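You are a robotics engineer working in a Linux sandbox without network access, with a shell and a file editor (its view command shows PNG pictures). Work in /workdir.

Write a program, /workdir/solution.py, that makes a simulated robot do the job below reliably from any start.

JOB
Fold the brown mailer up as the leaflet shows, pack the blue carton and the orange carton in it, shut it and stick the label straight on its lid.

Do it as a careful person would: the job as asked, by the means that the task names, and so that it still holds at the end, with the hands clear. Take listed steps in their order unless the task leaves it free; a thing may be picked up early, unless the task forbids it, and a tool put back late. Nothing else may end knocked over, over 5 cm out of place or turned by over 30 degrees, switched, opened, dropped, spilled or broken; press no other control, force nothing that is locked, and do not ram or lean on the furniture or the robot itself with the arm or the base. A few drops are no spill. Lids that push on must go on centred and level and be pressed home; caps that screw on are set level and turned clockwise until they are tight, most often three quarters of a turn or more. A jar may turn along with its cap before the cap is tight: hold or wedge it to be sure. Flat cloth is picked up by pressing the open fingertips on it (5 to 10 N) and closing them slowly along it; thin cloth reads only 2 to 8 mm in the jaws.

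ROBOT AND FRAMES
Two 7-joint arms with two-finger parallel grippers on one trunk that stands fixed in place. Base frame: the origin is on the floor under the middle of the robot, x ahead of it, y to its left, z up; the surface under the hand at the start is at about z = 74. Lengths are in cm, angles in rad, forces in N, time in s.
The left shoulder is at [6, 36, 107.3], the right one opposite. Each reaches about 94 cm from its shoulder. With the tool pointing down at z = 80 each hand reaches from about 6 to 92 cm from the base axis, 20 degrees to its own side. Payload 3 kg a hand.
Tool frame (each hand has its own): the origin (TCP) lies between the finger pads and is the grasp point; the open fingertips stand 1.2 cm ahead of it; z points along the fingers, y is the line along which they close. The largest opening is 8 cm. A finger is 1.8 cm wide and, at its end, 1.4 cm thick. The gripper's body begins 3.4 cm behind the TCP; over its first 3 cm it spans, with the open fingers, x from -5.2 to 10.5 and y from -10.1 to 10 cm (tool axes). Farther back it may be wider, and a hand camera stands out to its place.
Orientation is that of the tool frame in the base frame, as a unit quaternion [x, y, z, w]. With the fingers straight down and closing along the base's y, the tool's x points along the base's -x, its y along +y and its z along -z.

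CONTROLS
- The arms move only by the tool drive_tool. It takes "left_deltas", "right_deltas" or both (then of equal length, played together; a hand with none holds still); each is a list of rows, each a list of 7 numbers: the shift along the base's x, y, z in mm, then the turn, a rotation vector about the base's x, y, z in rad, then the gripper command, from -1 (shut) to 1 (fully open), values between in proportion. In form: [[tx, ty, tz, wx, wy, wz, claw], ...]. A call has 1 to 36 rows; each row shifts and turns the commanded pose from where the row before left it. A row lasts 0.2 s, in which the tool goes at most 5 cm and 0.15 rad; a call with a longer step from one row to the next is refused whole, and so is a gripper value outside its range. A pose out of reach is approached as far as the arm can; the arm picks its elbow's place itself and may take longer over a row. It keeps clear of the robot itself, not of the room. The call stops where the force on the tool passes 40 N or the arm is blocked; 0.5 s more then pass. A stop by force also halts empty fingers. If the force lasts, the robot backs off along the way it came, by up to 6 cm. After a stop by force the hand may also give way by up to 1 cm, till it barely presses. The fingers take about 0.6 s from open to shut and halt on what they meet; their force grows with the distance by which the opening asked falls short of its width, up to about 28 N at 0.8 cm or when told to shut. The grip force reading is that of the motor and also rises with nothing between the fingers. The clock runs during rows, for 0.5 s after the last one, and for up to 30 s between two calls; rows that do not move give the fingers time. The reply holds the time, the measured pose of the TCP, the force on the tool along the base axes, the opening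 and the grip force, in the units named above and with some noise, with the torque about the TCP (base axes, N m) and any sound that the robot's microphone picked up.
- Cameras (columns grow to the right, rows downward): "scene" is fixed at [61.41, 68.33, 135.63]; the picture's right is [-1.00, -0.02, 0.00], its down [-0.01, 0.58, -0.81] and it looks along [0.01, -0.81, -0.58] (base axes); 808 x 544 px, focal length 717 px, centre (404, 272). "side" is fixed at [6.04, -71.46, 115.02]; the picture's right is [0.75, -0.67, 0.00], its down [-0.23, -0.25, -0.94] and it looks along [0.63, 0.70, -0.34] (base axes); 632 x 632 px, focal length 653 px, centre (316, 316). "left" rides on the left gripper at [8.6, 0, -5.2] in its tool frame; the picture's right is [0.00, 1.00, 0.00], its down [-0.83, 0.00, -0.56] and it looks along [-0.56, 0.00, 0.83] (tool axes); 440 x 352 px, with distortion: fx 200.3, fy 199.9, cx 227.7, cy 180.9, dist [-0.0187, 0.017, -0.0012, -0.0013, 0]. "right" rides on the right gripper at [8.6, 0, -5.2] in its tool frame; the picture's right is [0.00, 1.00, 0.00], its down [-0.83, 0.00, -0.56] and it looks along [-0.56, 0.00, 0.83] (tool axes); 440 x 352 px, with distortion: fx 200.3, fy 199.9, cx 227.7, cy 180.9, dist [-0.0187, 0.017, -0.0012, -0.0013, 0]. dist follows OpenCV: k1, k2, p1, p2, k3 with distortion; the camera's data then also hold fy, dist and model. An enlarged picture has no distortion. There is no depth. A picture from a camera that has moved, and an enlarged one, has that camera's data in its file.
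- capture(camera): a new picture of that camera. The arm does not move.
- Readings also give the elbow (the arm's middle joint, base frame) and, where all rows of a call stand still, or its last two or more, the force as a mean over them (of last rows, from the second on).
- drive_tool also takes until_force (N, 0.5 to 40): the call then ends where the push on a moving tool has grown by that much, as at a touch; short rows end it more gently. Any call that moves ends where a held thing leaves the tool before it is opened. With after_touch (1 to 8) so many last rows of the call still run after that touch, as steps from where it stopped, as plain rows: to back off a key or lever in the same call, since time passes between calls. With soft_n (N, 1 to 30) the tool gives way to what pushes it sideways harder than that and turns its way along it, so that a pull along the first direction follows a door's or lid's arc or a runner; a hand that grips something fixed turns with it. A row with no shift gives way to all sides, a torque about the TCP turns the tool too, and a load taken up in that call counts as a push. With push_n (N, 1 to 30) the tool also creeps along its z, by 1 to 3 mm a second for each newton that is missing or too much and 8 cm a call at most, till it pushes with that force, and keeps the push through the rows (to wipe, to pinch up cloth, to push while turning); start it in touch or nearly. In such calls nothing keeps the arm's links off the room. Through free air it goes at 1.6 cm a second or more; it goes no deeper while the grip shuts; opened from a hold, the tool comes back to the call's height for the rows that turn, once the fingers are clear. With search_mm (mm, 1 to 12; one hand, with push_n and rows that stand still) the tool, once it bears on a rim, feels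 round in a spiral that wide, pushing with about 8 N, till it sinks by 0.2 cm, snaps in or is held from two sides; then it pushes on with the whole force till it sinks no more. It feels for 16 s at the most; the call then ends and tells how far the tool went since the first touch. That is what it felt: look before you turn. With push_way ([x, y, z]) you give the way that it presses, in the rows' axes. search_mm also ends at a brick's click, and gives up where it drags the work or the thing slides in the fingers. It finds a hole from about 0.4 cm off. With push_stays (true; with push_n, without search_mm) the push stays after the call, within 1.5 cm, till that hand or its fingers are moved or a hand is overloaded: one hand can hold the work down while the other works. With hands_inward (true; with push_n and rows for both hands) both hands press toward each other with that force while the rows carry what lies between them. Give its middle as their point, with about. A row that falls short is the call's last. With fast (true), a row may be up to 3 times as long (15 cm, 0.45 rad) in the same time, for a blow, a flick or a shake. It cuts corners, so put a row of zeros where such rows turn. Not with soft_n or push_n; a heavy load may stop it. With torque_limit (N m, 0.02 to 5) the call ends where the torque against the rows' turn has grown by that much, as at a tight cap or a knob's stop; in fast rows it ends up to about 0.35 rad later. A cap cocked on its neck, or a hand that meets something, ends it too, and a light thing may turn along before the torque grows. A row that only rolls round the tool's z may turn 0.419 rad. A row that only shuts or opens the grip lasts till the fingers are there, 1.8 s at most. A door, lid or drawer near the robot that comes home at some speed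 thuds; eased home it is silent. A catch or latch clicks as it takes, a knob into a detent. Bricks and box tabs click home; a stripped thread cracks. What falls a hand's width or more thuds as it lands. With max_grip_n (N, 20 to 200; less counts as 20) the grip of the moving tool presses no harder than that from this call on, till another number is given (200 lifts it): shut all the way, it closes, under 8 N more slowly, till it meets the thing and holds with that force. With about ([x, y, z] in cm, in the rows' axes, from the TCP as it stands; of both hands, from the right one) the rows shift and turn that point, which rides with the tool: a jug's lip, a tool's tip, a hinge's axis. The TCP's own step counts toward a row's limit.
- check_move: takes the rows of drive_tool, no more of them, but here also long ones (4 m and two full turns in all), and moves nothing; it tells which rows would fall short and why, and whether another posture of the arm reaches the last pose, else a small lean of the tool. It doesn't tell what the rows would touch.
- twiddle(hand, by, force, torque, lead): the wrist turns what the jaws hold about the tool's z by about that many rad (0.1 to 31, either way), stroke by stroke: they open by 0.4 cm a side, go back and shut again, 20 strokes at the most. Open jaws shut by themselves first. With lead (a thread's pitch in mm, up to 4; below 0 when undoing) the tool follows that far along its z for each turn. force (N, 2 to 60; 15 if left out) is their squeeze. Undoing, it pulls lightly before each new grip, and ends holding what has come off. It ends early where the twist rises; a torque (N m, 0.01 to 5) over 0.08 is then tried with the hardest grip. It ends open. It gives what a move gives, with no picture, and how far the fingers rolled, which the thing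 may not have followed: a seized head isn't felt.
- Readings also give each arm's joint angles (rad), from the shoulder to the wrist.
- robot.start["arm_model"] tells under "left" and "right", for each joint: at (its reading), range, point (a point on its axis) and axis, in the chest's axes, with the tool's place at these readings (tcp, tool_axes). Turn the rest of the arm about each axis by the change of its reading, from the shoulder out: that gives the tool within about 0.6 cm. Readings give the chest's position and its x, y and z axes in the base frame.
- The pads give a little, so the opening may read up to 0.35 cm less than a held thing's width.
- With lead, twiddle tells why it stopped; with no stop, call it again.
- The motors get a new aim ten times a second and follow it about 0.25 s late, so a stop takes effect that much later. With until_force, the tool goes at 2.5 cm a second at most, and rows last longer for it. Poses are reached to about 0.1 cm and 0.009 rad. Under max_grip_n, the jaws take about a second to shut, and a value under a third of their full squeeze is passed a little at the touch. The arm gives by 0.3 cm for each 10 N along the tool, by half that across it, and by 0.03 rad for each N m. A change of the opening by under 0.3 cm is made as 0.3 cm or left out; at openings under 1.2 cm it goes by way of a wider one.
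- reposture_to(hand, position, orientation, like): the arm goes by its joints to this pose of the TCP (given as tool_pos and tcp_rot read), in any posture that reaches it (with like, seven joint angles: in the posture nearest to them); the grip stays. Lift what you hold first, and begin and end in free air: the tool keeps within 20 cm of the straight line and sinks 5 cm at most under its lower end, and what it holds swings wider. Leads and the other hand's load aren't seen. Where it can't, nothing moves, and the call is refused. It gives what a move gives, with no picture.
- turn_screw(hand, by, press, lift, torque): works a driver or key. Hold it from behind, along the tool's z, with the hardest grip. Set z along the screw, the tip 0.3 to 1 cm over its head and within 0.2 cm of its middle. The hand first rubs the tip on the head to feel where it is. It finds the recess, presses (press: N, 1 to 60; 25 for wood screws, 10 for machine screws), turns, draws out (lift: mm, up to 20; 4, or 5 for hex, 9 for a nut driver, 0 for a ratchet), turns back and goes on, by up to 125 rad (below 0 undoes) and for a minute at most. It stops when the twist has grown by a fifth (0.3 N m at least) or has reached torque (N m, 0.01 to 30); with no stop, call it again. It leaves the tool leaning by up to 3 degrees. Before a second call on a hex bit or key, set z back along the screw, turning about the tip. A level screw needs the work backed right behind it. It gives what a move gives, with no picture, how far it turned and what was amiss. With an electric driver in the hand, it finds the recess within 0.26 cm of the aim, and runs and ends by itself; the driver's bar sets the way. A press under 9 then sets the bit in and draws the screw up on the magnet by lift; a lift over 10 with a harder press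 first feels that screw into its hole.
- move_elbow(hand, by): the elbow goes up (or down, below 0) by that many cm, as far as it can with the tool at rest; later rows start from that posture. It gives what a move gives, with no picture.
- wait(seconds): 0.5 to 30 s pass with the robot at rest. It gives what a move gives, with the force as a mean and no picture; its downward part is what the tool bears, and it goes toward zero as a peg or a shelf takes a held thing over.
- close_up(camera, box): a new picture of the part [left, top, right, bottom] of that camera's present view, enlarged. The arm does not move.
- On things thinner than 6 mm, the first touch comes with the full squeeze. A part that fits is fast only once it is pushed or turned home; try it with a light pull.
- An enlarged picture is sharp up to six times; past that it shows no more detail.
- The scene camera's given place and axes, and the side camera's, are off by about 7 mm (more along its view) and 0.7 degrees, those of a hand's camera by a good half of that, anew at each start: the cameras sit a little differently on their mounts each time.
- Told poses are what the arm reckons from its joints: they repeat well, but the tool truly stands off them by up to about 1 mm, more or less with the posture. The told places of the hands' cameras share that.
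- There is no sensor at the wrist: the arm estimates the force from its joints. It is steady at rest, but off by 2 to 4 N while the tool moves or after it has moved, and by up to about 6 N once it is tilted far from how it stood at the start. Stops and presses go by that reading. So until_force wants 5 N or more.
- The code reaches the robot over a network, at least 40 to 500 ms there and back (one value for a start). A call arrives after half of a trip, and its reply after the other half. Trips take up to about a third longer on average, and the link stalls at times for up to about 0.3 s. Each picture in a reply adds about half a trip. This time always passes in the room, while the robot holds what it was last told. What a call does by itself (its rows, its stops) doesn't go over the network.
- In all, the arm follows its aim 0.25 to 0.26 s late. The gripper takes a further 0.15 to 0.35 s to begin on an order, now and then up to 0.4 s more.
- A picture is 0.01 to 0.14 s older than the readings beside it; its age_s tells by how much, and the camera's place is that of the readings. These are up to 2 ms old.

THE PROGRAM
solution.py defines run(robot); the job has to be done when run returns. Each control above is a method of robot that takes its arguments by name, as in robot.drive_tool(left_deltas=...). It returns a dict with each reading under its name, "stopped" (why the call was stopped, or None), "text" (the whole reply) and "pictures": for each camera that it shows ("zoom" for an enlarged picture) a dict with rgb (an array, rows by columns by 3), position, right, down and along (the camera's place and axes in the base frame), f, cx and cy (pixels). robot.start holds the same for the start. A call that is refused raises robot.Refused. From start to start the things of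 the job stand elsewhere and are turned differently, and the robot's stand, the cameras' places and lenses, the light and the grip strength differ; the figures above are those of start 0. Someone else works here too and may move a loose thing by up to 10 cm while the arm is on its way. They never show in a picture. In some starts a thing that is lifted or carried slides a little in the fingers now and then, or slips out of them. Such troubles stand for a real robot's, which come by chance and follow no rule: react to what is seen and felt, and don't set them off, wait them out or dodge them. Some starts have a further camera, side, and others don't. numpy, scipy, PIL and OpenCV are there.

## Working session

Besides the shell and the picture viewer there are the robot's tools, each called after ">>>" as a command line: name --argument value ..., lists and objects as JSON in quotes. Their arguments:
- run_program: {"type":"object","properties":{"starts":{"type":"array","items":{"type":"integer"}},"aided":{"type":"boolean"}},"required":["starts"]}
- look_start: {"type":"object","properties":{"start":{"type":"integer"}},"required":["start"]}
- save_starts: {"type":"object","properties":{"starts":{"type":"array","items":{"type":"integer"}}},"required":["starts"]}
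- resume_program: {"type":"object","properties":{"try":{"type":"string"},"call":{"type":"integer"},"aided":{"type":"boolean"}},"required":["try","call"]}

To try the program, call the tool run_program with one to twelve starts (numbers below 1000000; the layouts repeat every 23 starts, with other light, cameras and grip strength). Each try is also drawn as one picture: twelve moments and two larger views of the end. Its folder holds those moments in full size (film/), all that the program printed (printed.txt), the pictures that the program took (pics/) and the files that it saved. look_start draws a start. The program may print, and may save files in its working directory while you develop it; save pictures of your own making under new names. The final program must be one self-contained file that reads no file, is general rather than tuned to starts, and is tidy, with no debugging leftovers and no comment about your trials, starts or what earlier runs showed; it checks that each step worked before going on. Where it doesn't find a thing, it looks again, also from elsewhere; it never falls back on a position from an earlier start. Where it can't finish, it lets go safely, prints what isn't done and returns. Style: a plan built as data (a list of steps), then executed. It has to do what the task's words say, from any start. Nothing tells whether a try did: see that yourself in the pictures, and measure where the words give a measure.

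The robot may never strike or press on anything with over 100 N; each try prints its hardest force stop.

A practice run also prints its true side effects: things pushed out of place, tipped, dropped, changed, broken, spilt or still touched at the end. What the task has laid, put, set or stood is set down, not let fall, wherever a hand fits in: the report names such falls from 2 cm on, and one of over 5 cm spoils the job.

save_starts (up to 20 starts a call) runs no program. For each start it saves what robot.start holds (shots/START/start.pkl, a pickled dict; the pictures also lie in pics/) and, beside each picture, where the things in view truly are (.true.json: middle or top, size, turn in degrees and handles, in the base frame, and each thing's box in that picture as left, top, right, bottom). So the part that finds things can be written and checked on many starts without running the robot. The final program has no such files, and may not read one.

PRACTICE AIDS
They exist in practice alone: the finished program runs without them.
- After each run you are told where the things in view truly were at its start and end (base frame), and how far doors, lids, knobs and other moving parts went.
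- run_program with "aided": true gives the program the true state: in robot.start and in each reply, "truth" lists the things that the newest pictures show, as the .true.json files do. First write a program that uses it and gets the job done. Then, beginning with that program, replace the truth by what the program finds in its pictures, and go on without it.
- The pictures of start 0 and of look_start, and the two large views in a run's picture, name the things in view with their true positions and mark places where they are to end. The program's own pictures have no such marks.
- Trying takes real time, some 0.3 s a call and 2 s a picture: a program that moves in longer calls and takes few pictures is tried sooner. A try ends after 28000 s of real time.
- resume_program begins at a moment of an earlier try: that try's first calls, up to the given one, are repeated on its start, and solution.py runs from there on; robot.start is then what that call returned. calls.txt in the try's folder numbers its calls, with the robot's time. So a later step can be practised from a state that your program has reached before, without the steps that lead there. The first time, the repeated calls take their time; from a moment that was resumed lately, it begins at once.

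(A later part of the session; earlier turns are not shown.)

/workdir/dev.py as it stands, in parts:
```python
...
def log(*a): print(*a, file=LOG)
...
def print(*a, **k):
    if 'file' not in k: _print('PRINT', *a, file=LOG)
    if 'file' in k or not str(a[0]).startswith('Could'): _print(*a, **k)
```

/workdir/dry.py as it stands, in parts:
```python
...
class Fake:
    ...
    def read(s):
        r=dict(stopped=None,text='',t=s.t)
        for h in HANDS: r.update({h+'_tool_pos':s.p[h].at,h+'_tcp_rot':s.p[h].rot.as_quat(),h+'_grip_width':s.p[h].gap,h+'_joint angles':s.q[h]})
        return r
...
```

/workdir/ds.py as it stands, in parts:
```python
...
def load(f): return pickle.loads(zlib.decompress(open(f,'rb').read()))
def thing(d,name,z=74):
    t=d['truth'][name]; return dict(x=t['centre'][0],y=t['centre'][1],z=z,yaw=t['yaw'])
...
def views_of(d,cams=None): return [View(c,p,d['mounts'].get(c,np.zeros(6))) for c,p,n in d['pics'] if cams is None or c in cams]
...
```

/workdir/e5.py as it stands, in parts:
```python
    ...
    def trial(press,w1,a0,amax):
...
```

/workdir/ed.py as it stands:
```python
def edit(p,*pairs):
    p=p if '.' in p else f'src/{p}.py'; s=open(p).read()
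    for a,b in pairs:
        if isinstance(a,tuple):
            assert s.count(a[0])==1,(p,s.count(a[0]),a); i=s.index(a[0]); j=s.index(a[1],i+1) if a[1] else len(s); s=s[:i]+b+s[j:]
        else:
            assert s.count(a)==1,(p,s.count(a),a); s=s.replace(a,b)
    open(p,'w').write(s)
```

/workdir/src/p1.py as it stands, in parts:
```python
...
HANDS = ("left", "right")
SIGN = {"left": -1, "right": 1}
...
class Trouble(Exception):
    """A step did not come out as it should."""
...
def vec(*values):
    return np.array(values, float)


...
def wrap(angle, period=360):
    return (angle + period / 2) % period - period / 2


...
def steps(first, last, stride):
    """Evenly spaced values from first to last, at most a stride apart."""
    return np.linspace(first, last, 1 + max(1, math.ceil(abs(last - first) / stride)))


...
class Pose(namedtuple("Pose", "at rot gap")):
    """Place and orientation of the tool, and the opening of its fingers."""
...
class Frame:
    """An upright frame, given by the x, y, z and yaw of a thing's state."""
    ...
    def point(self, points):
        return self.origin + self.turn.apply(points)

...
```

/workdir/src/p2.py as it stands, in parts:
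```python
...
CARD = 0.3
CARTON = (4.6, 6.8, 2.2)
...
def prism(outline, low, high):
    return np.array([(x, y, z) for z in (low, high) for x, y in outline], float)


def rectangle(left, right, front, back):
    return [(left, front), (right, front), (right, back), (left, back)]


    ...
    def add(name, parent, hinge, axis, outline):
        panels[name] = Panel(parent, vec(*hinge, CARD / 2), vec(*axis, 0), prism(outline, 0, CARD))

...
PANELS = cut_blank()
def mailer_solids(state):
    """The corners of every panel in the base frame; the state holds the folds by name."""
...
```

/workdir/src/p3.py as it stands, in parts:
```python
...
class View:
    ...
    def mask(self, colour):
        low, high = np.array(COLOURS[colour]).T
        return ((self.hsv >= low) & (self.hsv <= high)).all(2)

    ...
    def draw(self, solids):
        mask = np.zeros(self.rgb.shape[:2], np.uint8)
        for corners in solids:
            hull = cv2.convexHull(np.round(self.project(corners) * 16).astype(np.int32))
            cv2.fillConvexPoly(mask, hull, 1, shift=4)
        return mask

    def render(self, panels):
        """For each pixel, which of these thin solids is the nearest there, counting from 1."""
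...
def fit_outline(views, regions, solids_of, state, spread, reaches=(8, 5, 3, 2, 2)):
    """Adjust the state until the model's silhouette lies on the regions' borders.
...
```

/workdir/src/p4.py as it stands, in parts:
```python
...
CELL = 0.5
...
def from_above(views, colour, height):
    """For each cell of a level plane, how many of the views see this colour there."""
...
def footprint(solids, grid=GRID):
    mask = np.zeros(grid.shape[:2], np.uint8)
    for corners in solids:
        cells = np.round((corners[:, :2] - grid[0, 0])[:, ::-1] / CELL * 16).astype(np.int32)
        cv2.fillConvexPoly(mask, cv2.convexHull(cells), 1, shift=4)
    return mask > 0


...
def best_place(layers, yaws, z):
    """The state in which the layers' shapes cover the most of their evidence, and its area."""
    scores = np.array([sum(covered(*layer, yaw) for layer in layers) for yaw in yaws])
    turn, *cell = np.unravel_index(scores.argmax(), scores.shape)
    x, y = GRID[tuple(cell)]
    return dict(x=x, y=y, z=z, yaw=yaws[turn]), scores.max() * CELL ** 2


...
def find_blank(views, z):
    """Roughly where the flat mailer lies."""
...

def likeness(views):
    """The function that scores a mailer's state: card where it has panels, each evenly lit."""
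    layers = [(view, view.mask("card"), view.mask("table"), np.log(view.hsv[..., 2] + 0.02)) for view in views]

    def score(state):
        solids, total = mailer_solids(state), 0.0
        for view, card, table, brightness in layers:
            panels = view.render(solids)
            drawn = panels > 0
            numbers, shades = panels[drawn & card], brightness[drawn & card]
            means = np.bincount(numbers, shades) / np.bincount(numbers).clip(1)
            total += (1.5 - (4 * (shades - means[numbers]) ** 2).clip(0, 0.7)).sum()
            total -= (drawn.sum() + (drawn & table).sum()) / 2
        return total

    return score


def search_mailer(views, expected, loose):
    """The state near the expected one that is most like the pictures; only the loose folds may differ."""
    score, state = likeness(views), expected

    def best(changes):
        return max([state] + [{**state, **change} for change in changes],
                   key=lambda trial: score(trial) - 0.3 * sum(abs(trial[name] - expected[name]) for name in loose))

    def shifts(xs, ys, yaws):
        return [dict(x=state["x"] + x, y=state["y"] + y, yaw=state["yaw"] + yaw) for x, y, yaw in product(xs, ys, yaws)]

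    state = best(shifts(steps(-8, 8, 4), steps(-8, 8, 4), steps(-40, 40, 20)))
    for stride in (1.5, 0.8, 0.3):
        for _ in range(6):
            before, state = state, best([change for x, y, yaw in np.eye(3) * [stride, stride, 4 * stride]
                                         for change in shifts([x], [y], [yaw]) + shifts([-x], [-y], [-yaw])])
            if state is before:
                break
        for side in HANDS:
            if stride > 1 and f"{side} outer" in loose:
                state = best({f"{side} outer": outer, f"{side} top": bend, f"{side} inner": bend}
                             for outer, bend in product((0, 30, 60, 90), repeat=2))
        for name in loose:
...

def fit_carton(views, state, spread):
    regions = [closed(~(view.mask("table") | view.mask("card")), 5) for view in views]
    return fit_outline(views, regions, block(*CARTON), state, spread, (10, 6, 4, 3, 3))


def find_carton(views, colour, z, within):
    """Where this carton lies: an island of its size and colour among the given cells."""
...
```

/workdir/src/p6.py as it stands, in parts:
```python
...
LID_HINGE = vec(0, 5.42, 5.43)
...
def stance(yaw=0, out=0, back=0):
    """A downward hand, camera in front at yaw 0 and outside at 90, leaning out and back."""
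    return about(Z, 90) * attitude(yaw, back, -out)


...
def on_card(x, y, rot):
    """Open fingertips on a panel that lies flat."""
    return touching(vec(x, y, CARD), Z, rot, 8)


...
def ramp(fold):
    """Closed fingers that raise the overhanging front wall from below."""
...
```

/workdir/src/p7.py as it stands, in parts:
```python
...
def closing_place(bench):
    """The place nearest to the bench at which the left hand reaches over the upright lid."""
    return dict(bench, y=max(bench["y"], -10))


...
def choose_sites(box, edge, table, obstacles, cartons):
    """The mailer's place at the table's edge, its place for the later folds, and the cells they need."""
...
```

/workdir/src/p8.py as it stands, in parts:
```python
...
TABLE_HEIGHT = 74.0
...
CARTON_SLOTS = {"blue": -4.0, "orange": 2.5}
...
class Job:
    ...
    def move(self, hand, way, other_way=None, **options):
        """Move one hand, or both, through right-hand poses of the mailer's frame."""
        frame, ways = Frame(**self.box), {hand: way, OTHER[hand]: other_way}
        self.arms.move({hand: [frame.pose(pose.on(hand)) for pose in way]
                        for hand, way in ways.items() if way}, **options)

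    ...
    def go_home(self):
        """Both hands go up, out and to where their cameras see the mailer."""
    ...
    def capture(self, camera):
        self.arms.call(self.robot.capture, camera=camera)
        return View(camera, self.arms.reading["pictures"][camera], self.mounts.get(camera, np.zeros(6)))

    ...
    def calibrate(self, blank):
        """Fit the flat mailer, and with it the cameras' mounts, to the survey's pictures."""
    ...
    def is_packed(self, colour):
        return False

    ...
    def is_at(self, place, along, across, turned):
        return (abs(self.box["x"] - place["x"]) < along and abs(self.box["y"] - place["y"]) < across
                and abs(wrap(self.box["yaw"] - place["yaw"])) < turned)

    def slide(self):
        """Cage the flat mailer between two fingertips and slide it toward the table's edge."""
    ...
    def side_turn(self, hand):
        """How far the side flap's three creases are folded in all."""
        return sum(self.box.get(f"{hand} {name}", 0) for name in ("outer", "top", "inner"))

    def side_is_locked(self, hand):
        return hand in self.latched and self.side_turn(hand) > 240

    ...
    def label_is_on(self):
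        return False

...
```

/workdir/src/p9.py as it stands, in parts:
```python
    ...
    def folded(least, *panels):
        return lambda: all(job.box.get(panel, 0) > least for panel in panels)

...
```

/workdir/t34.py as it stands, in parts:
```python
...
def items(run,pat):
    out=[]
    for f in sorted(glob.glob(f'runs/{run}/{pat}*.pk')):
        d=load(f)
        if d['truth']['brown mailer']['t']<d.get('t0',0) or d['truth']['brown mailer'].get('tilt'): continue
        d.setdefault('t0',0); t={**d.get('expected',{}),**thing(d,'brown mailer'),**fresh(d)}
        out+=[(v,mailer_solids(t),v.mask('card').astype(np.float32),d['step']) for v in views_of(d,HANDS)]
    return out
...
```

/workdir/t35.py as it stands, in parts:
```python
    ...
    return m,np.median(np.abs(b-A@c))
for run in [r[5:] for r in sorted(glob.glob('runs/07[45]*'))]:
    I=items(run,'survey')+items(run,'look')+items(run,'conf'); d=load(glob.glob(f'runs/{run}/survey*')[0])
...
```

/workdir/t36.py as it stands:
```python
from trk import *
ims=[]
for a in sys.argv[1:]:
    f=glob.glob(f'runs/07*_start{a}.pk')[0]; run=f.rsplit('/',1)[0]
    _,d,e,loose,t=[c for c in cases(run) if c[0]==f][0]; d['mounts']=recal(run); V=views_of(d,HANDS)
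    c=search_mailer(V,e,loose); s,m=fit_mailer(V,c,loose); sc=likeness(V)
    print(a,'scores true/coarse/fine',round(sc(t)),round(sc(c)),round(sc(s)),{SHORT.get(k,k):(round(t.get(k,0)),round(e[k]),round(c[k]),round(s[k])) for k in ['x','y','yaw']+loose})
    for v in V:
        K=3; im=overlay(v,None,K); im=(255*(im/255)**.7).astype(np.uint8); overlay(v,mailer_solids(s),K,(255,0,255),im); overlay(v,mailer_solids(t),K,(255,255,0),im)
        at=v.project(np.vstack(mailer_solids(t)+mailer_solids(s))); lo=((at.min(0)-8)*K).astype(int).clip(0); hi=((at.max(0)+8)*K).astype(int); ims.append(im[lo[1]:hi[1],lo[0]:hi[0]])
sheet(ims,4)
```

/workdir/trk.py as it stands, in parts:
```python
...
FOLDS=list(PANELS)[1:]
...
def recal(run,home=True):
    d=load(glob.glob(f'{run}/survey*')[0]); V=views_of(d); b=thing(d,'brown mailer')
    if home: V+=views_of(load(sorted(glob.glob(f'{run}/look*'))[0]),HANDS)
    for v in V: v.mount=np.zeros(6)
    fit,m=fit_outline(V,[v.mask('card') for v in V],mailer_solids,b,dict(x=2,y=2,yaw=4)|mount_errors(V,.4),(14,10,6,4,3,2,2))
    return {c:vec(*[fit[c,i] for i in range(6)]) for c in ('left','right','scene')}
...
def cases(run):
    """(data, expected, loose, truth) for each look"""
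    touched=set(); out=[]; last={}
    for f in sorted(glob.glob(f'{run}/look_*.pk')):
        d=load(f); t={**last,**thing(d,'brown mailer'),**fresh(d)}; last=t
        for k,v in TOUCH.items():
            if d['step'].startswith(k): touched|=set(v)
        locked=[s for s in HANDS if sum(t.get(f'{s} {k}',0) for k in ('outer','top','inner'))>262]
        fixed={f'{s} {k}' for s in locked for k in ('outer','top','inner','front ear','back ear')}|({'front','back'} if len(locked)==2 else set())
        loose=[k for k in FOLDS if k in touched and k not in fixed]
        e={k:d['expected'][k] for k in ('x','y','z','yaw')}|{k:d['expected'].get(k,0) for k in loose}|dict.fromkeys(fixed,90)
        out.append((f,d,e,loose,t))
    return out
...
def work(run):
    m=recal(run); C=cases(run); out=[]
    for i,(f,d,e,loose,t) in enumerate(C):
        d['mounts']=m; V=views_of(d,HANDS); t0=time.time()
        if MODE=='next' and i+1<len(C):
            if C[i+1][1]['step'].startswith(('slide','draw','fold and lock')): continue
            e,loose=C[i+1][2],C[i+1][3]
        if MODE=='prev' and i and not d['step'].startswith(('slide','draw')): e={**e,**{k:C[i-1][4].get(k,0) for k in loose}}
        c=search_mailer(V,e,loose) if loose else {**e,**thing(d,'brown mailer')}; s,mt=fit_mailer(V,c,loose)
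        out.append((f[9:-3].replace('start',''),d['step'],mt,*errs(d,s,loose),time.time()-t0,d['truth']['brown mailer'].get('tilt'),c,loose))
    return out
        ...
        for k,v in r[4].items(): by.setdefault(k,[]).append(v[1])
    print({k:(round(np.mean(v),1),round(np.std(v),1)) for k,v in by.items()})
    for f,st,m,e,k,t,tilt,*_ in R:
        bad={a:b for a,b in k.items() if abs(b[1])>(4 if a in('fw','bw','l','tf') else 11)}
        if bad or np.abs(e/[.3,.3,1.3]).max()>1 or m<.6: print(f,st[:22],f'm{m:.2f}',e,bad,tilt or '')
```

View /workdir/v/a.png

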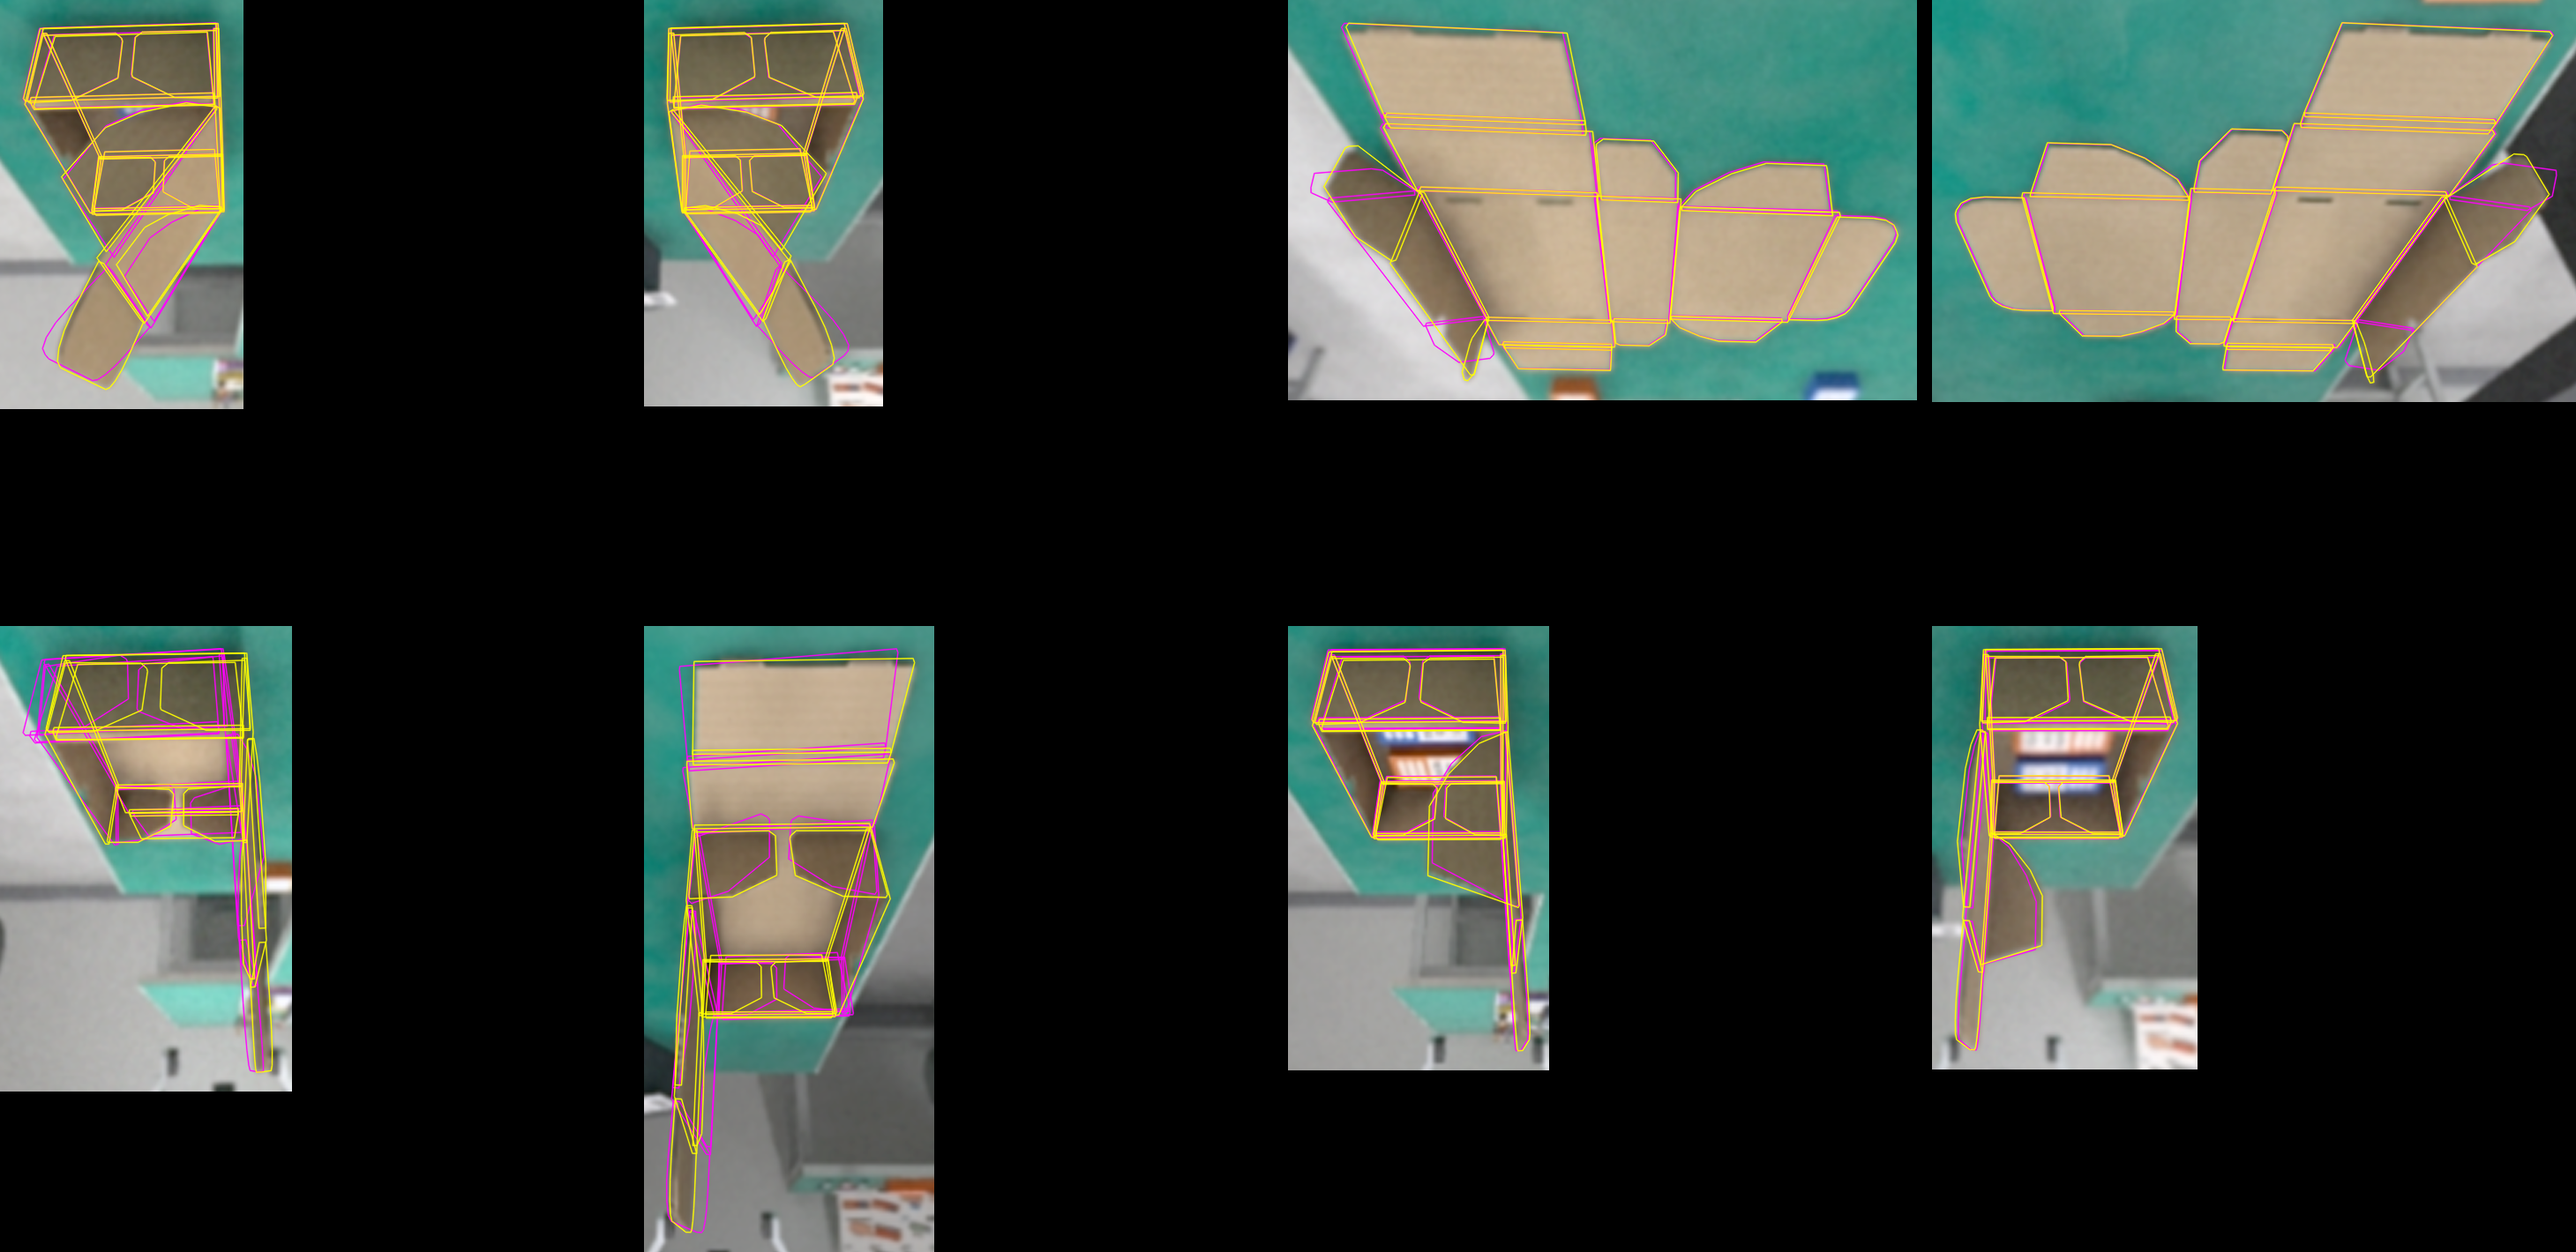

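```bash
cd /workdir; python3 - <<'E'
from ed import edit
edit('p4',(("def likeness(views):","def fit_carton("),
'''def likeness(views):
    """The function that scores a mailer's state: card where it has panels, each evenly lit."""
    layers = []
    for view in views:
        card = view.mask("card")
        gain = np.where(ndimage.binary_dilation(card), 1, np.where(view.mask("table"), -1, -0.5))
        layers.append((view, card, gain, np.log(view.hsv[..., 2] + 0.02)))

    def score(state):
        solids, total = mailer_solids(state), 0.0
        for view, card, gain, brightness in layers:
            panels = view.render(solids)
            drawn = panels > 0
            numbers, shades = panels[drawn & card], brightness[drawn & card]
            means = np.bincount(numbers, shades) / np.bincount(numbers).clip(1)
            total += gain[drawn].sum() - (4 * (shades - means[numbers]) ** 2).clip(0, 0.7).sum()
        return total

    return score


def mount_errors(views, hand_error):
    return {(view.camera, i): hand_error * (1 if view.camera in HANDS else 2) for view in views for i in range(6)}


def fit_mailer(views, state, loose, reaches=(12, 8, 5, 3, 2, 2)):
    """The state refined on the mailer's outline, and the share of the outline that matches."""
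    spread = dict(x=1, y=1, yaw=4, **dict.fromkeys(loose, 6)) | mount_errors(views, 0.1)
    fit, match = fit_outline(views, [view.mask("card") for view in views], mailer_solids, state, spread, reaches)
    return {name: fit[name] for name in state}, match


def track_mailer(views, expected, loose):
    """The state that is most like the pictures, where only the pose and the loose folds may differ."""
    score, state = likeness(views), expected

    def merit(trial):
        return score(trial) - sum(min(abs(trial[name] - expected[name]), 40) for name in loose)

    def best(changes):
        return max([state] + [{**state, **change} for change in changes], key=merit)

    def shifts(offsets):
        return [dict(x=state["x"] + x, y=state["y"] + y, yaw=state["yaw"] + 5 * turn) for x, y, turn in offsets]

    state = best([fit_mailer(views, state, loose)[0], *shifts(product(steps(-8, 8, 4), repeat=3))])
    for stride in (1.5, 0.8, 0.4):
        for _ in range(3):
            state = best(shifts(np.vstack([np.eye(3), -np.eye(3)]) * stride))
        state = best([fit_mailer(views, state, loose)[0]])
        for side in HANDS:
            if f"{side} outer" in loose:
                state = best({f"{side} outer": outer, f"{side} top": bend, f"{side} inner": bend}
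                             for outer, bend in product((0, 30, 60, 90), repeat=2))
        for name in loose:
            state = best({name: angle} for angle in np.arange(-30 + 8 * stride, 105, 12))
        state = best([fit_mailer(views, state, loose)[0]])
    return fit_mailer(views, state, loose, (4, 3, 2, 2))


'''))
s=open('trk.py').read()
s=s.replace("c=search_mailer(V,e,loose) if loose else {**e,**thing(d,'brown mailer')}; s,mt=fit_mailer(V,c,loose)","s,mt=track_mailer(V,e,loose) if loose else fit_mailer(V,{**e,**thing(d,'brown mailer')},loose); sc=likeness(V); c=round(sc(s)-sc(t))")
s=s.replace("for f,st,m,e,k,t,tilt,*_ in R","for f,st,m,e,k,t,tilt,c,*_ in R").replace("e,bad,tilt or '')","e,bad,tilt or '',c)").replace("(round(np.mean(v),1),round(np.std(v),1))","f'{np.mean(v):.1f}+-{np.std(v):.1f}'")
s=s.replace("d['expected'].get(k,0) for k in loose","d['expected'].get(k,0) if k in d['expected'] and not(k.endswith('ear') and abs(d['expected'][k])<1) else -15*k.endswith('ear') for k in loose")
open('trk.py','w').write(s)
s=open('t36.py').read()
s=s.replace("c=search_mailer(V,e,loose); s,m=fit_mailer(V,c,loose)","s,m=track_mailer(V,e,loose); c=s")
open('t36.py','w').write(s)
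E
time python3 trk.py '07[45]*'
```

```text
266 rms [0.1  0.09 0.32] median [0.04 0.05 0.24] time 1.439200320638212
{'fw': '1.2+-0.8', 'Lfe': '0.3+-1.5', 'Rfe': '-0.7+-2.2', 'bw': '-0.2+-1.0', 'l': '-0.3+-1.0', 'Rw': '0.3+-2.3', 'Lbe': '-1.1+-3.5', 'Rbe': '-2.8+-4.4', 'Lw': '-0.4+-3.0', 'tf': '4.0+-9.9'}
115/look_163 fold the back wall up m0.82 [ 0.05  0.06 -0.06] {'Rbe': (-14, 13)}  11655
130/look_209 fold the right ears in m0.00 [-0.1  0.  -1. ] {}  0
144/look_346 fold the tuck flap m0.76 [ 0.   -0.04  0.53] {'tf': (11, 6)}  128
144/look_358 fold the tuck flap m0.69 [ 0.06  0.01 -0.73] {'tf': (12, 5)}  318
147/look_385 fold the tuck flap m0.88 [ 0.03 -0.02  0.11] {'Rw': (83, -14)}  102
147/look_397 fold the tuck flap m0.68 [-0.03 -0.15  0.21] {'tf': (-6, 40)}  -961
151/look_172 fold the back wall up m0.84 [-0.07  0.05  0.41] {'Lbe': (-14, 13)}  13878
151/look_250 fold and lock the left m0.78 [-0.01  0.19 -0.28] {'Rbe': (85, -13)}  108
153/look_185 fold the back wall up m0.48 [-0.67 -0.53  0.21] {}  -425
153/look_202 fold the back wall up m0.43 [-0.65 -0.65  0.23] {}  -474
153/look_219 fold the back wall up m0.43 [-0.62 -0.61  0.21] {}  -458
real	3m40.210s
user	6m32.332s
sys	0m0.325s
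```

```bash
cd /workdir; time python3 trk.py '075*' next; python3 trk.py '075*' prev
```

```text
97 rms [0.13 0.13 0.29] median [0.05 0.05 0.22] time 1.9840361187138509
{'fw': '0.9+-1.0', 'Lfe': '0.5+-1.5', 'bw': '-0.3+-1.0', 'l': '-0.4+-1.0', 'Rfe': '-0.1+-1.4', 'Rw': '-0.2+-2.8', 'Lbe': '-1.2+-2.6', 'Rbe': '-0.9+-2.3', 'Lw': '-0.9+-3.4', 'tf': '1.6+-4.0'}
144/look_346 fold the tuck flap m0.76 [ 0.   -0.03  0.51] {'tf': (11, 5)}  143
144/look_358 fold the tuck flap m0.69 [ 0.06  0.01 -0.73] {'tf': (12, 5)}  318
147/look_385 fold the tuck flap m0.89 [ 0.03 -0.02  0.12] {'Rw': (83, -14)}  98
147/look_397 fold the tuck flap m0.66 [-0.03 -0.15  0.22] {'tf': (-6, 16)}  -198
153/look_185 fold the back wall up m0.47 [-0.65 -0.52  0.24] {}  -369
153/look_202 fold the back wall up m0.45 [-0.67 -0.63  0.27] {}  -557
153/look_219 fold the back wall up m0.43 [-0.62 -0.61  0.21] {}  -458
147 rms [0.12 0.11 0.29] median [0.05 0.05 0.22] time 1.692803144454956
{'fw': '-1.7+-14.9', 'Lfe': '1.6+-8.5', 'Rfe': '0.3+-7.6', 'bw': '-0.4+-1.2', 'l': '-0.4+-0.9', 'Rw': '-0.6+-3.8', 'Lbe': '-1.5+-4.4', 'Rbe': '-2.8+-5.3', 'Lw': '-0.5+-3.6', 'tf': '0.9+-2.1'}
138/look_132 fold the back wall up m0.86 [-0.07 -0.04 -0.3 ] {'Rbe': (-18, 16)}  11727
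138/look_329 fold the tuck flap m0.72 [-0.13  0.02 -0.51] {'Rw': (87, -18)}  100
143/look_156 fold the front wall up m0.76 [-0.12  0.01  0.23] {'fw': (88, -79), 'Lfe': (-28, 54), 'Rfe': (-28, 46)}  -179
144/look_304 fold the left wing m0.72 [ 0.02 -0.03  0.16] {'Lw': (84, 12)}  124
144/look_346 fold the tuck flap m0.76 [ 0.   -0.04  0.5 ] {'tf': (11, 5)}  152
144/look_358 fold the tuck flap m0.69 [ 0.07  0.02 -0.72] {'tf': (12, 5)}  314
147/look_385 fold the tuck flap m0.88 [ 0.03 -0.02  0.12] {'Rw': (83, -14)}  101
151/look_172 fold the back wall up m0.84 [-0.07  0.05  0.4 ] {'Lbe': (-14, 13)}  13882
151/look_250 fold and lock the left m0.78 [-0.01  0.19 -0.28] {'Rbe': (85, -13)}  108
153/look_185 fold the back wall up m0.48 [-0.66 -0.52  0.19] {}  -384
153/look_202 fold the back wall up m0.43 [-0.65 -0.65  0.23] {}  -474
153/look_219 fold the back wall up m0.43 [-0.62 -0.61  0.21] {}  -458
real	1m40.196s
user	3m17.974s
sys	0m0.246s
```

```bash
cd /workdir; cat > t37.py <<'E'
from trk import *
def bare(V,s):
    S=mailer_solids(s); a=b=0
    for v in V:
        d=v.draw(S)>0; a+=(d&v.mask('table')).sum(); b+=(d&(v.mask('table')|v.mask('card'))).sum()
    return a/max(b,1),b
def work(run):
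    m=recal(run); out=[]; rng=np.random.default_rng(1)
    for f in sorted(glob.glob(f'{run}/conf_*.pk')):
        d=load(f); d['mounts']=m; V=views_of(d,HANDS); e=d['expected']; t=thing(d,'brown mailer')
        if not V: continue
        def sh(r): a=rng.uniform(0,6.28); return dict(e,x=e['x']+r*np.cos(a),y=e['y']+r*np.sin(a))
        s,mt=fit_mailer(V,e,[],(6,4,3,2))
        out.append((f[9:-3].replace('start',''),d['step'][:14],*bare(V,e),bare(V,sh(1))[0],bare(V,sh(3))[0],bare(V,sh(6))[0],mt,vec(s['x']-t['x'],s['y']-t['y'],wrap(s['yaw']-t['yaw'])),np.hypot(e['x']-t['x'],e['y']-t['y'])))
    return out
R=[r for o in Pool(2).map(work,sorted(glob.glob('runs/07[45]*'))) for r in o]
for st in sorted({r[1] for r in R}):
    A=[r for r in R if r[1]==st]; a=np.array([r[2:8] for r in A]); E=np.array([r[8] for r in A])
    print(st,len(A),'bare0 max',a[:,0].max().round(3),'px',a[:,1].min(),'1cm',np.percentile(a[:,2],[0,50]).round(2),'3cm',np.percentile(a[:,3],[0,50]).round(2),'6cm',np.percentile(a[:,4],[0,50]).round(2),'m',a[:,5].min().round(2),'rms',np.sqrt((E**2).mean(0)))
for r in R:
    if r[2]>.025: print(r[0],r[1],round(r[2],3),r[8],round(r[9],2))
E
python3 t37.py
```

```text
draw the maile 12 bare0 max 0.018 px 35473.0 1cm [0.   0.02] 3cm [0.02 0.03] 6cm [0.02 0.04] m 0.45 rms [0.1  0.09 0.3 ]
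fold and lock  18 bare0 max 0.02 px 36344.0 1cm [0.01 0.02] 3cm [0.03 0.11] 6cm [0.01 0.04] m 0.6 rms [0.14 0.11 0.45]
fold the back  13 bare0 max 0.061 px 27693.0 1cm [0.07 0.13] 3cm [0.02 0.13] 6cm [0.04 0.36] m 0.72 rms [0.05 0.23 0.32]
fold the front 14 bare0 max 0.003 px 89816.0 1cm [0. 0.] 3cm [0. 0.] 6cm [0.   0.01] m 0.49 rms [0.19 0.13 0.46]
fold the left  18 bare0 max 0.038 px 23489.0 1cm [0.   0.08] 3cm [0.02 0.21] 6cm [0.25 0.47] m 0.43 rms [0.13 0.12 0.41]
fold the right 18 bare0 max 0.045 px 27311.0 1cm [0.   0.08] 3cm [0.01 0.25] 6cm [0.02 0.24] m 0.49 rms [0.07 0.16 0.28]
fold the tuck  15 bare0 max 0.132 px 11183.0 1cm [0.08 0.16] 3cm [0.16 0.29] 6cm [0.13 0.51] m 0.6 rms [0.11 0.1  0.31]
raise the back 14 bare0 max 0.016 px 45768.0 1cm [0.01 0.02] 3cm [0.01 0.05] 6cm [0.05 0.11] m 0.78 rms [0.04 0.09 0.4 ]
slide the mail 66 bare0 max 0.033 px 40862.0 1cm [0.01 0.04] 3cm [0.01 0.1 ] 6cm [0.   0.09] m 0.5 rms [0.07 0.09 0.31]
115/conf_142 fold the back  0.031 [-0.01 -0.18  0.39] 0.0
115/conf_179 fold the right 0.029 [-0.07  0.04 -0.24] 0.0
115/conf_199 fold the left  0.026 [0.03 0.28 0.42] 0.0
124/conf_139 fold the back  0.058 [ 0.   -0.34 -0.32] 0.0
132/conf_052 slide the mail 0.031 [-0.08 -0.16  0.28] 0.0
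132/conf_164 fold the right 0.027 [-0.1  -0.17  0.38] 0.0
132/conf_183 fold the left  0.038 [-0.06 -0.02 -0.27] 0.0
133/conf_168 fold the back  0.061 [ 0.08 -0.2  -0.16] 0.0
133/conf_203 fold the right 0.029 [ 0.02 -0.23  0.57] 0.0
133/conf_221 fold the left  0.038 [-0.13 -0.02 -0.04] 0.0
138/conf_113 fold the back  0.035 [-0.1  -0.22  0.43] 0.0
138/conf_147 fold the right 0.027 [-0.06 -0.18  0.24] 0.0
138/conf_307 fold the tuck  0.068 [-0.15 -0.08 -0.27] 0.0
143/conf_211 fold the right 0.029 [ 0.   -0.32  0.05] 0.0
143/conf_229 fold the left  0.027 [-0.3   0.01  0.68] 0.0
143/conf_384 fold the tuck  0.058 [-0.14 -0.02 -0.15] 0.0
144/conf_111 fold the back  0.038 [-0.04 -0.21  0.2 ] 0.0
144/conf_145 fold the right 0.035 [-0.04  0.07  0.53] 0.0
144/conf_163 fold the left  0.033 [-0.19  0.18  0.01] 0.0
144/conf_321 fold the tuck  0.052 [-0.09 -0.03  0.18] 0.0
147/conf_170 fold the back  0.052 [ 0.01 -0.28 -0.62] 0.0
147/conf_203 fold the right 0.045 [-0.13  0.04  0.17] 0.0
147/conf_221 fold the left  0.033 [0.   0.01 0.59] 0.0
147/conf_348 fold the right 0.032 [ 0.01 -0.24 -0.2 ] 0.0
147/conf_375 fold the tuck  0.132 [-0.2  -0.21 -0.37] 0.0
147/conf_387 fold the tuck  0.064 [ 0.03 -0.19  0.19] 0.0
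147/conf_399 fold the tuck  0.059 [ 0.12 -0.2   0.28] 0.0
151/conf_077 slide the mail 0.033 [ 0.09  0.13 -0.15] 0.0
151/conf_153 fold the back  0.029 [-0.04 -0.18  0.16] 0.0
151/conf_187 fold the right 0.026 [-0.07 -0.21 -0.04] 0.0
151/conf_205 fold the left  0.025 [-0.08 -0.09 -0.13] 0.0
151/conf_349 fold the tuck  0.075 [-0.08 -0.06  0.38] 0.0
151/conf_364 fold the tuck  0.046 [-0.19  0.05  0.15] 0.0
151/conf_376 fold the tuck  0.032 [-0.01 -0.02 -0.34] 0.0
153/conf_166 fold the back  0.03 [ 0.01 -0.14 -0.59] 0.0
```

```bash
cd /workdir; cat > t37.py <<'E'
from trk import *
def work(run):
    m=recal(run); out=[]; rng=np.random.default_rng(1)
    for f in sorted(glob.glob(f'{run}/conf_*.pk')):
        d=load(f); d['mounts']=m; V=views_of(d,HANDS); e=d['expected']; t=thing(d,'brown mailer')
        if not V or 'slide' in d['step'] and rng.random()<.6: continue
        def sh(r): a=rng.uniform(0,6.28); return dict(e,x=e['x']+r*np.cos(a),y=e['y']+r*np.sin(a))
        row=[]
        for r in (0,2,7):
            e2=sh(r); s,mt=fit_mailer(V,e2,[],(12,8,5,3,2)); row+=[np.hypot(s['x']-e2['x'],s['y']-e2['y']),abs(s['yaw']-e2['yaw']),mt]
        out.append((f[9:-3].replace('start',''),d['step'][:14],row))
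    return out
R=[r for o in Pool(2).map(work,sorted(glob.glob('runs/07[45]*'))) for r in o]
for st in sorted({r[1] for r in R}):
    a=np.array([r[2] for r in R if r[1]==st])
    det=lambda i:((a[:,i]>.9)|(a[:,i+1]>4)|(a[:,i+2]<.3)).mean().round(2)
    print(st,len(a),'true: shift',a[:,0].max().round(2),'turn',a[:,1].max().round(1),'m',a[:,2].min().round(2),'detect',det(0),det(3),det(6),'m7',np.percentile(a[:,8],[50,100]).round(2))
E
python3 t37.py
```

```text
draw the maile 12 true: shift 0.22 turn 0.5 m 0.46 detect 0.0 0.83 1.0 m7 [0.03 0.42]
fold and lock  18 true: shift 0.34 turn 1.1 m 0.6 detect 0.0 0.94 1.0 m7 [0.02 0.39]
fold the back  13 true: shift 0.33 turn 0.6 m 0.72 detect 0.0 1.0 1.0 m7 [0.07 0.17]
fold the front 14 true: shift 0.44 turn 1.6 m 0.51 detect 0.0 1.0 1.0 m7 [0.07 0.27]
fold the left  18 true: shift 0.41 turn 1.0 m 0.42 detect 0.0 0.94 1.0 m7 [0.03 0.18]
fold the right 18 true: shift 0.42 turn 0.6 m 0.59 detect 0.0 0.94 1.0 m7 [0.08 0.29]
fold the tuck  15 true: shift 0.28 turn 0.6 m 0.56 detect 0.0 0.87 0.93 m7 [0.11 0.51]
raise the back 14 true: shift 0.19 turn 0.6 m 0.78 detect 0.0 1.0 1.0 m7 [0.19 0.29]
slide the mail 33 true: shift 0.21 turn 0.7 m 0.5 detect 0.0 1.0 1.0 m7 [0.03 0.1 ]
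```

```bash
cd /workdir; python3 - <<'E'
from ed import edit
edit('p4',(("def find_blank(","def likeness("),
'''def find_mailer(views, state, swing):
    """Roughly where the mailer is, folded as in this state and turned by up to swing from it."""
    card, table = (from_above(views, colour, state["z"]).clip(0, 1) for colour in ("card", "table"))
    place, area = best_place([(card - table, lambda place: mailer_solids({**state, **place}))],
                             state["yaw"] + steps(-swing, swing, 5), state["z"])
    if area < 90:
        raise Trouble("the mailer is not in sight")
    return {**state, **place, "yaw": wrap(place["yaw"])}


'''),
("""def feeder_top(label):""",
'''def area_seen(views, colour, box, outline, height):
    """How much of this colour shows within a level outline of the mailer's frame, in square cm."""
    cells = footprint([Frame(**box).point(prism(outline, 0, 0))])
    return ((from_above(views, colour, box["z"] + height) > 0) & cells).sum() * CELL ** 2


def feeder_top(label):'''))
edit('p8',
(("    def survey(self):","        self.table, self.edge = find_table"),
'''    def overview(self):
        """Pictures of the whole table from several places, each time from new ones."""
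        views = [self.capture("scene")]
        sway = (0, 8, -8)[self.overviews % 3]
        self.overviews += 1
        for x, y, z, yaw, lean in ((48, 26, 35, 0, 0), (60, 28, 33, 45, 0), (63, 21, 32, 100, 12)):
            self.arms.move({hand: [Pose(vec(x + sway / 2, sway - 5 - s * y, TABLE_HEIGHT + z),
                                        attitude(s * yaw, 0, s * lean), 8)] for hand, s in SIGN.items()},
                           dwell=0.2)
            views += [self.capture(hand) for hand in HANDS]
        return views

    def survey(self):
        """Find the things, the table and what is in the way, and choose where to work."""
        views = self.overview()
        self.box = find_mailer(views, dict(z=TABLE_HEIGHT, yaw=0), 180)
        self.go_home()
        views += [self.capture(hand) for hand in HANDS]
        self.calibrate(views)
'''),
("self.table, self.edge = find_table","self.table, edge = find_table"),
("""choose_sites(self.box, self.edge, self.table, self.obstacles,
                                                            self.cartons)""","choose_sites(self.box, edge, self.table, self.obstacles, self.cartons)"),
(("    def calibrate(self, blank):","    # ------------------------------------------------ cartons"),
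'''    def calibrate(self, views):
        """Fit the flat mailer, and with it the cameras' mounts, to the pictures."""
        fit, match = fit_outline(views, [view.mask("card") for view in views], mailer_solids, self.box,
                                 dict(x=2, y=2, yaw=4) | mount_errors(views, 0.4), (14, 10, 6, 4, 3, 2, 2))
        if match < 0.5:
            raise Trouble("the mailer's outline is not as expected")
        self.box = {name: fit[name] for name in self.box}
        for view in views:
            view.mount = self.mounts[view.camera] = view.mount + [fit[view.camera, i] for i in range(6)]

    def look(self):
        """Measure the mailer's place and folds; if it is not found, search the table and look again."""
        loose = [name for name in PANELS if name in self.box and name not in self.locked]
        for least in (0.55, 0.45, 0.35):
            self.go_home()
            self.views = [self.capture(hand) for hand in HANDS]
            box, match = track_mailer(self.views, self.box, loose)
            if match > least:
                self.box = box
                return self.note_locks()
            self.box = find_mailer(self.overview(), self.box, 80 if loose else 180)
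        raise Trouble("the mailer does not look as it should")

    def note_locks(self):
        """A locked side no longer moves, and with two of them neither do the front and back walls."""
        sides = [side for side in HANDS if self.side_is_locked(side)]
        self.locked = {f"{side} {name}" for side in sides for name in (*SIDE_CREASES, "front ear", "back ear")}
        self.locked |= {"front", "back"} if len(sides) == 2 else set()
        self.box.update(dict.fromkeys(self.locked, 90))

    def confirm(self, *hands):
        """Make sure, just before a touch, that the mailer is still where it was."""
        box, match = fit_mailer([self.capture(hand) for hand in hands], self.box, ())
        if match < 0.25 or not is_near(box, self.box, 0.9, 0.9, 4):
            raise Trouble("the mailer has moved")

'''),
("""        self.mounts, self.views, self.survey_views = {}, [], []
        self.box = self.site = self.bench = self.label = None
        self.cartons = {}
        self.table = self.edge = self.obstacles = self.keep_out = None
        self.surveys, self.parked, self.latched = 0, set(), set()
""","""        self.mounts, self.views, self.overviews = {}, [], 0
        self.box, self.cartons, self.label = {}, {}, None
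        self.table = self.obstacles = self.site = self.bench = self.keep_out = None
        self.parked, self.clicked, self.locked = set(), set(), set()
"""),
(("    def is_at(self, place","    def slide(self):"),""),
("""return sum(self.box.get(f"{hand} {name}", 0) for name in ("outer", "top", "inner"))""","""return sum(self.box.get(f"{hand} {name}", 0) for name in SIDE_CREASES)"""),
("return hand in self.latched and","return hand in self.clicked and"),
("self.latched.discard(hand)","self.clicked.discard(hand)"),("self.latched.add(hand)","self.clicked.add(hand)"),
("""        if turn < 100:
            self.hook_flap(hand)
        self.box.update({f"{hand} {name}": 90 for name in ("outer", "top", "inner")})
""","""        self.box.update({f"{hand} {name}": 90 for name in SIDE_CREASES})
        if turn < 100:
            self.hook_flap(hand, (outer + turn) / 2)
"""),
("""        turn = self.side_turn(hand)
        self.take_wall""","""        outer, turn = self.box.get(f"{hand} outer", 0), self.side_turn(hand)
        self.take_wall"""),
("def hook_flap(self, hand):","def hook_flap(self, hand, first):"),
("""        first = self.box.get(f"{hand} outer", 0) + (self.side_turn(hand) - self.box.get(f"{hand} outer", 0)) / 2\n""",""),
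("LABEL_X = 3.0\n",'LABEL_X = 3.0\nSIDE_CREASES = ("outer", "top", "inner")\n'),
("""    def is_packed(self, colour):
        return False
""","""    def is_packed(self, colour):
        return area_seen(self.views, colour, self.box, rectangle(-7.5, 7.5, -5, 5), CARD + CARTON[2]) > 5
"""),
("""    def label_is_on(self):
        return False
""","""    def label_is_on(self):
        return area_seen(self.views, "white", self.box, rectangle(-1, 7, -5, 5), LID_HINGE[2]) > 18
"""),
("""        self.move(hand, [ramp(fold) for fold in steps(self.box.get("front", 0), 140, 10)], speed=8)
        self.box["front"] = 85
""","""        self.box.update({"front": 85, "left front ear": -15, "right front ear": -15})
        self.move(hand, [ramp(angle) for angle in steps(fold, 140, 10)], speed=8)
"""),
("""        hand = "right" if self.box["y"] > 0 else "left"
        rest, start = on_card(1.5, 1.5, stance(180, back=26)), ramp(self.box.get("front", 0) - 12)""",
"""        hand, fold = "right" if self.box["y"] > 0 else "left", self.box.get("front", 0)
        rest, start = on_card(1.5, 1.5, stance(180, back=26)), ramp(fold - 12)"""),
("""        self.box["back"] = 42\n""",""),
("""        self.move("right", [start], speed=8)
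        resting""","""        self.box.update({"back": 42, "lid": 5, "left wing": 0, "right wing": 5})
        self.move("right", [start], speed=8)
        resting"""),
("""        self.box["back"] = 86\n""","""        self.box.update({"back": 86, "left back ear": -15, "right back ear": -15})\n"""),
("""            carton = find_carton([self.capture("right")], colour, self.box["z"], self.table)
            self.cartons[colour] = carton
""","""            carton = self.cartons[colour] = self.find_again(colour)
"""),
("""    def check_carton_held(self):""",'''    def find_again(self, colour):
        """Where the carton is now, seen from the right hand or else in an overview."""
        around = self.table & ~footprint(mailer_solids(self.box))
        try:
            return find_carton([self.capture("right")], colour, TABLE_HEIGHT, around)
        except Trouble:
            self.go_home()
            carton = find_carton(self.overview(), colour, TABLE_HEIGHT, around)
            self.go_home()
            return carton

    def check_carton_held(self):'''),
)
edit('p1',("""def attitude(yaw=0""",'''def is_near(state, place, along, across, turned):
    return (abs(state["x"] - place["x"]) < along and abs(state["y"] - place["y"]) < across
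            and abs(wrap(state["yaw"] - place["yaw"])) < turned)


def attitude(yaw=0'''))
edit('p9',("lambda: job.is_at(job.site, 0.9, 2.5, 4.5)","lambda: is_near(job.box, job.site, 0.9, 2.5, 4.5)"),("job.is_at(job.bench, 2, 3, 5)","is_near(job.box, job.bench, 2, 3, 5)"),
("job.is_at(closing_place(job.bench), 3, 3, 7)","is_near(job.box, closing_place(job.bench), 3, 3, 7)"),("folded(70, f","folded(62, f"),('folded(72, f"{side} wing")','folded(62, f"{side} wing")'),
("""        job.look()
""","""        if job.box:
            job.look()
"""))
E
cat > t38.py <<'E'
from trk import *
for run in sorted(glob.glob('runs/07[45]*')):
    m=None; row=[]
    for f,d,e,loose,t in cases(run):
        if not d['step'].startswith(('pack','fold and lock')): continue
        m=m or recal(run); d['mounts']=m; V=views_of(d,HANDS)
        if d['step'].startswith('fold and'):
            s=d['step'].split()[4]; lo=loose+[k for k in FOLDS if k not in loose and (k.startswith(s) or k in('front','back') and s=='right')]
            r,mt=track_mailer(V,e,lo); row.append(f"{s[0]}{[round(r[f'{s} {k}']) for k in SIDE_CREASES]}({sum(t[f'{s} {k}'] for k in SIDE_CREASES):.0f})")
        row.append(str([area_seen(V,c,t,rectangle(-7.5,7.5,-5,5),2.5).item() for c in CARTON_SLOTS]))
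    if row: print(run[5:],*row)
E
python3 t38.py
```

```text
074_start115 l[90, 90, 84](269) [0.0, 0.0] r[88, 81, 90](269) [0.0, 0.0] [16.75, 0.0] [14.5, 0.0] [12.25, 23.5]
074_start121 l[91, 93, 84](269) [0.0, 0.75] r[91, 90, 81](269) [0.0, 0.5] [0.0, 0.25] [0.0, 1.25]
074_start132 l[90, 89, 90](269) [0.0, 0.0] r[84, 83, 90](269) [0.0, 0.0] [22.5, 0.0] [15.5, 26.75]
074_start133 l[90, 81, 93](269) [0.0, 0.0] r[85, 90, 90](269) [0.0, 0.0] [27.0, 0.0] [25.25, 0.0] [13.75, 23.25]
075_start138 l[90, 90, 90](269) [0.0, 0.0] r[87, 95, 92](269) [0.0, 0.25] [13.75, 0.0] [12.75, 21.0]
075_start143 l[88, 90, 90](269) [0.0, 0.0] r[88, 84, 93](269) [0.0, 0.0] [22.0, 0.0] [12.25, 15.5]
075_start144 l[91, 89, 84](269) [0.0, 0.25] r[88, 90, 90](269) [0.0, 0.0] [22.75, 0.25] [12.75, 22.0]
075_start147 l[90, 77, 90](269) [0.0, 1.25] r[92, 90, 84](269) [0.0, 0.75] [12.0, 0.75] [11.25, 22.25]
075_start151 l[92, 90, 90](269) [0.0, 0.0] r[89, 90, 84](269) [0.0, 0.0] [14.5, 0.0] [12.5, 21.5]
```

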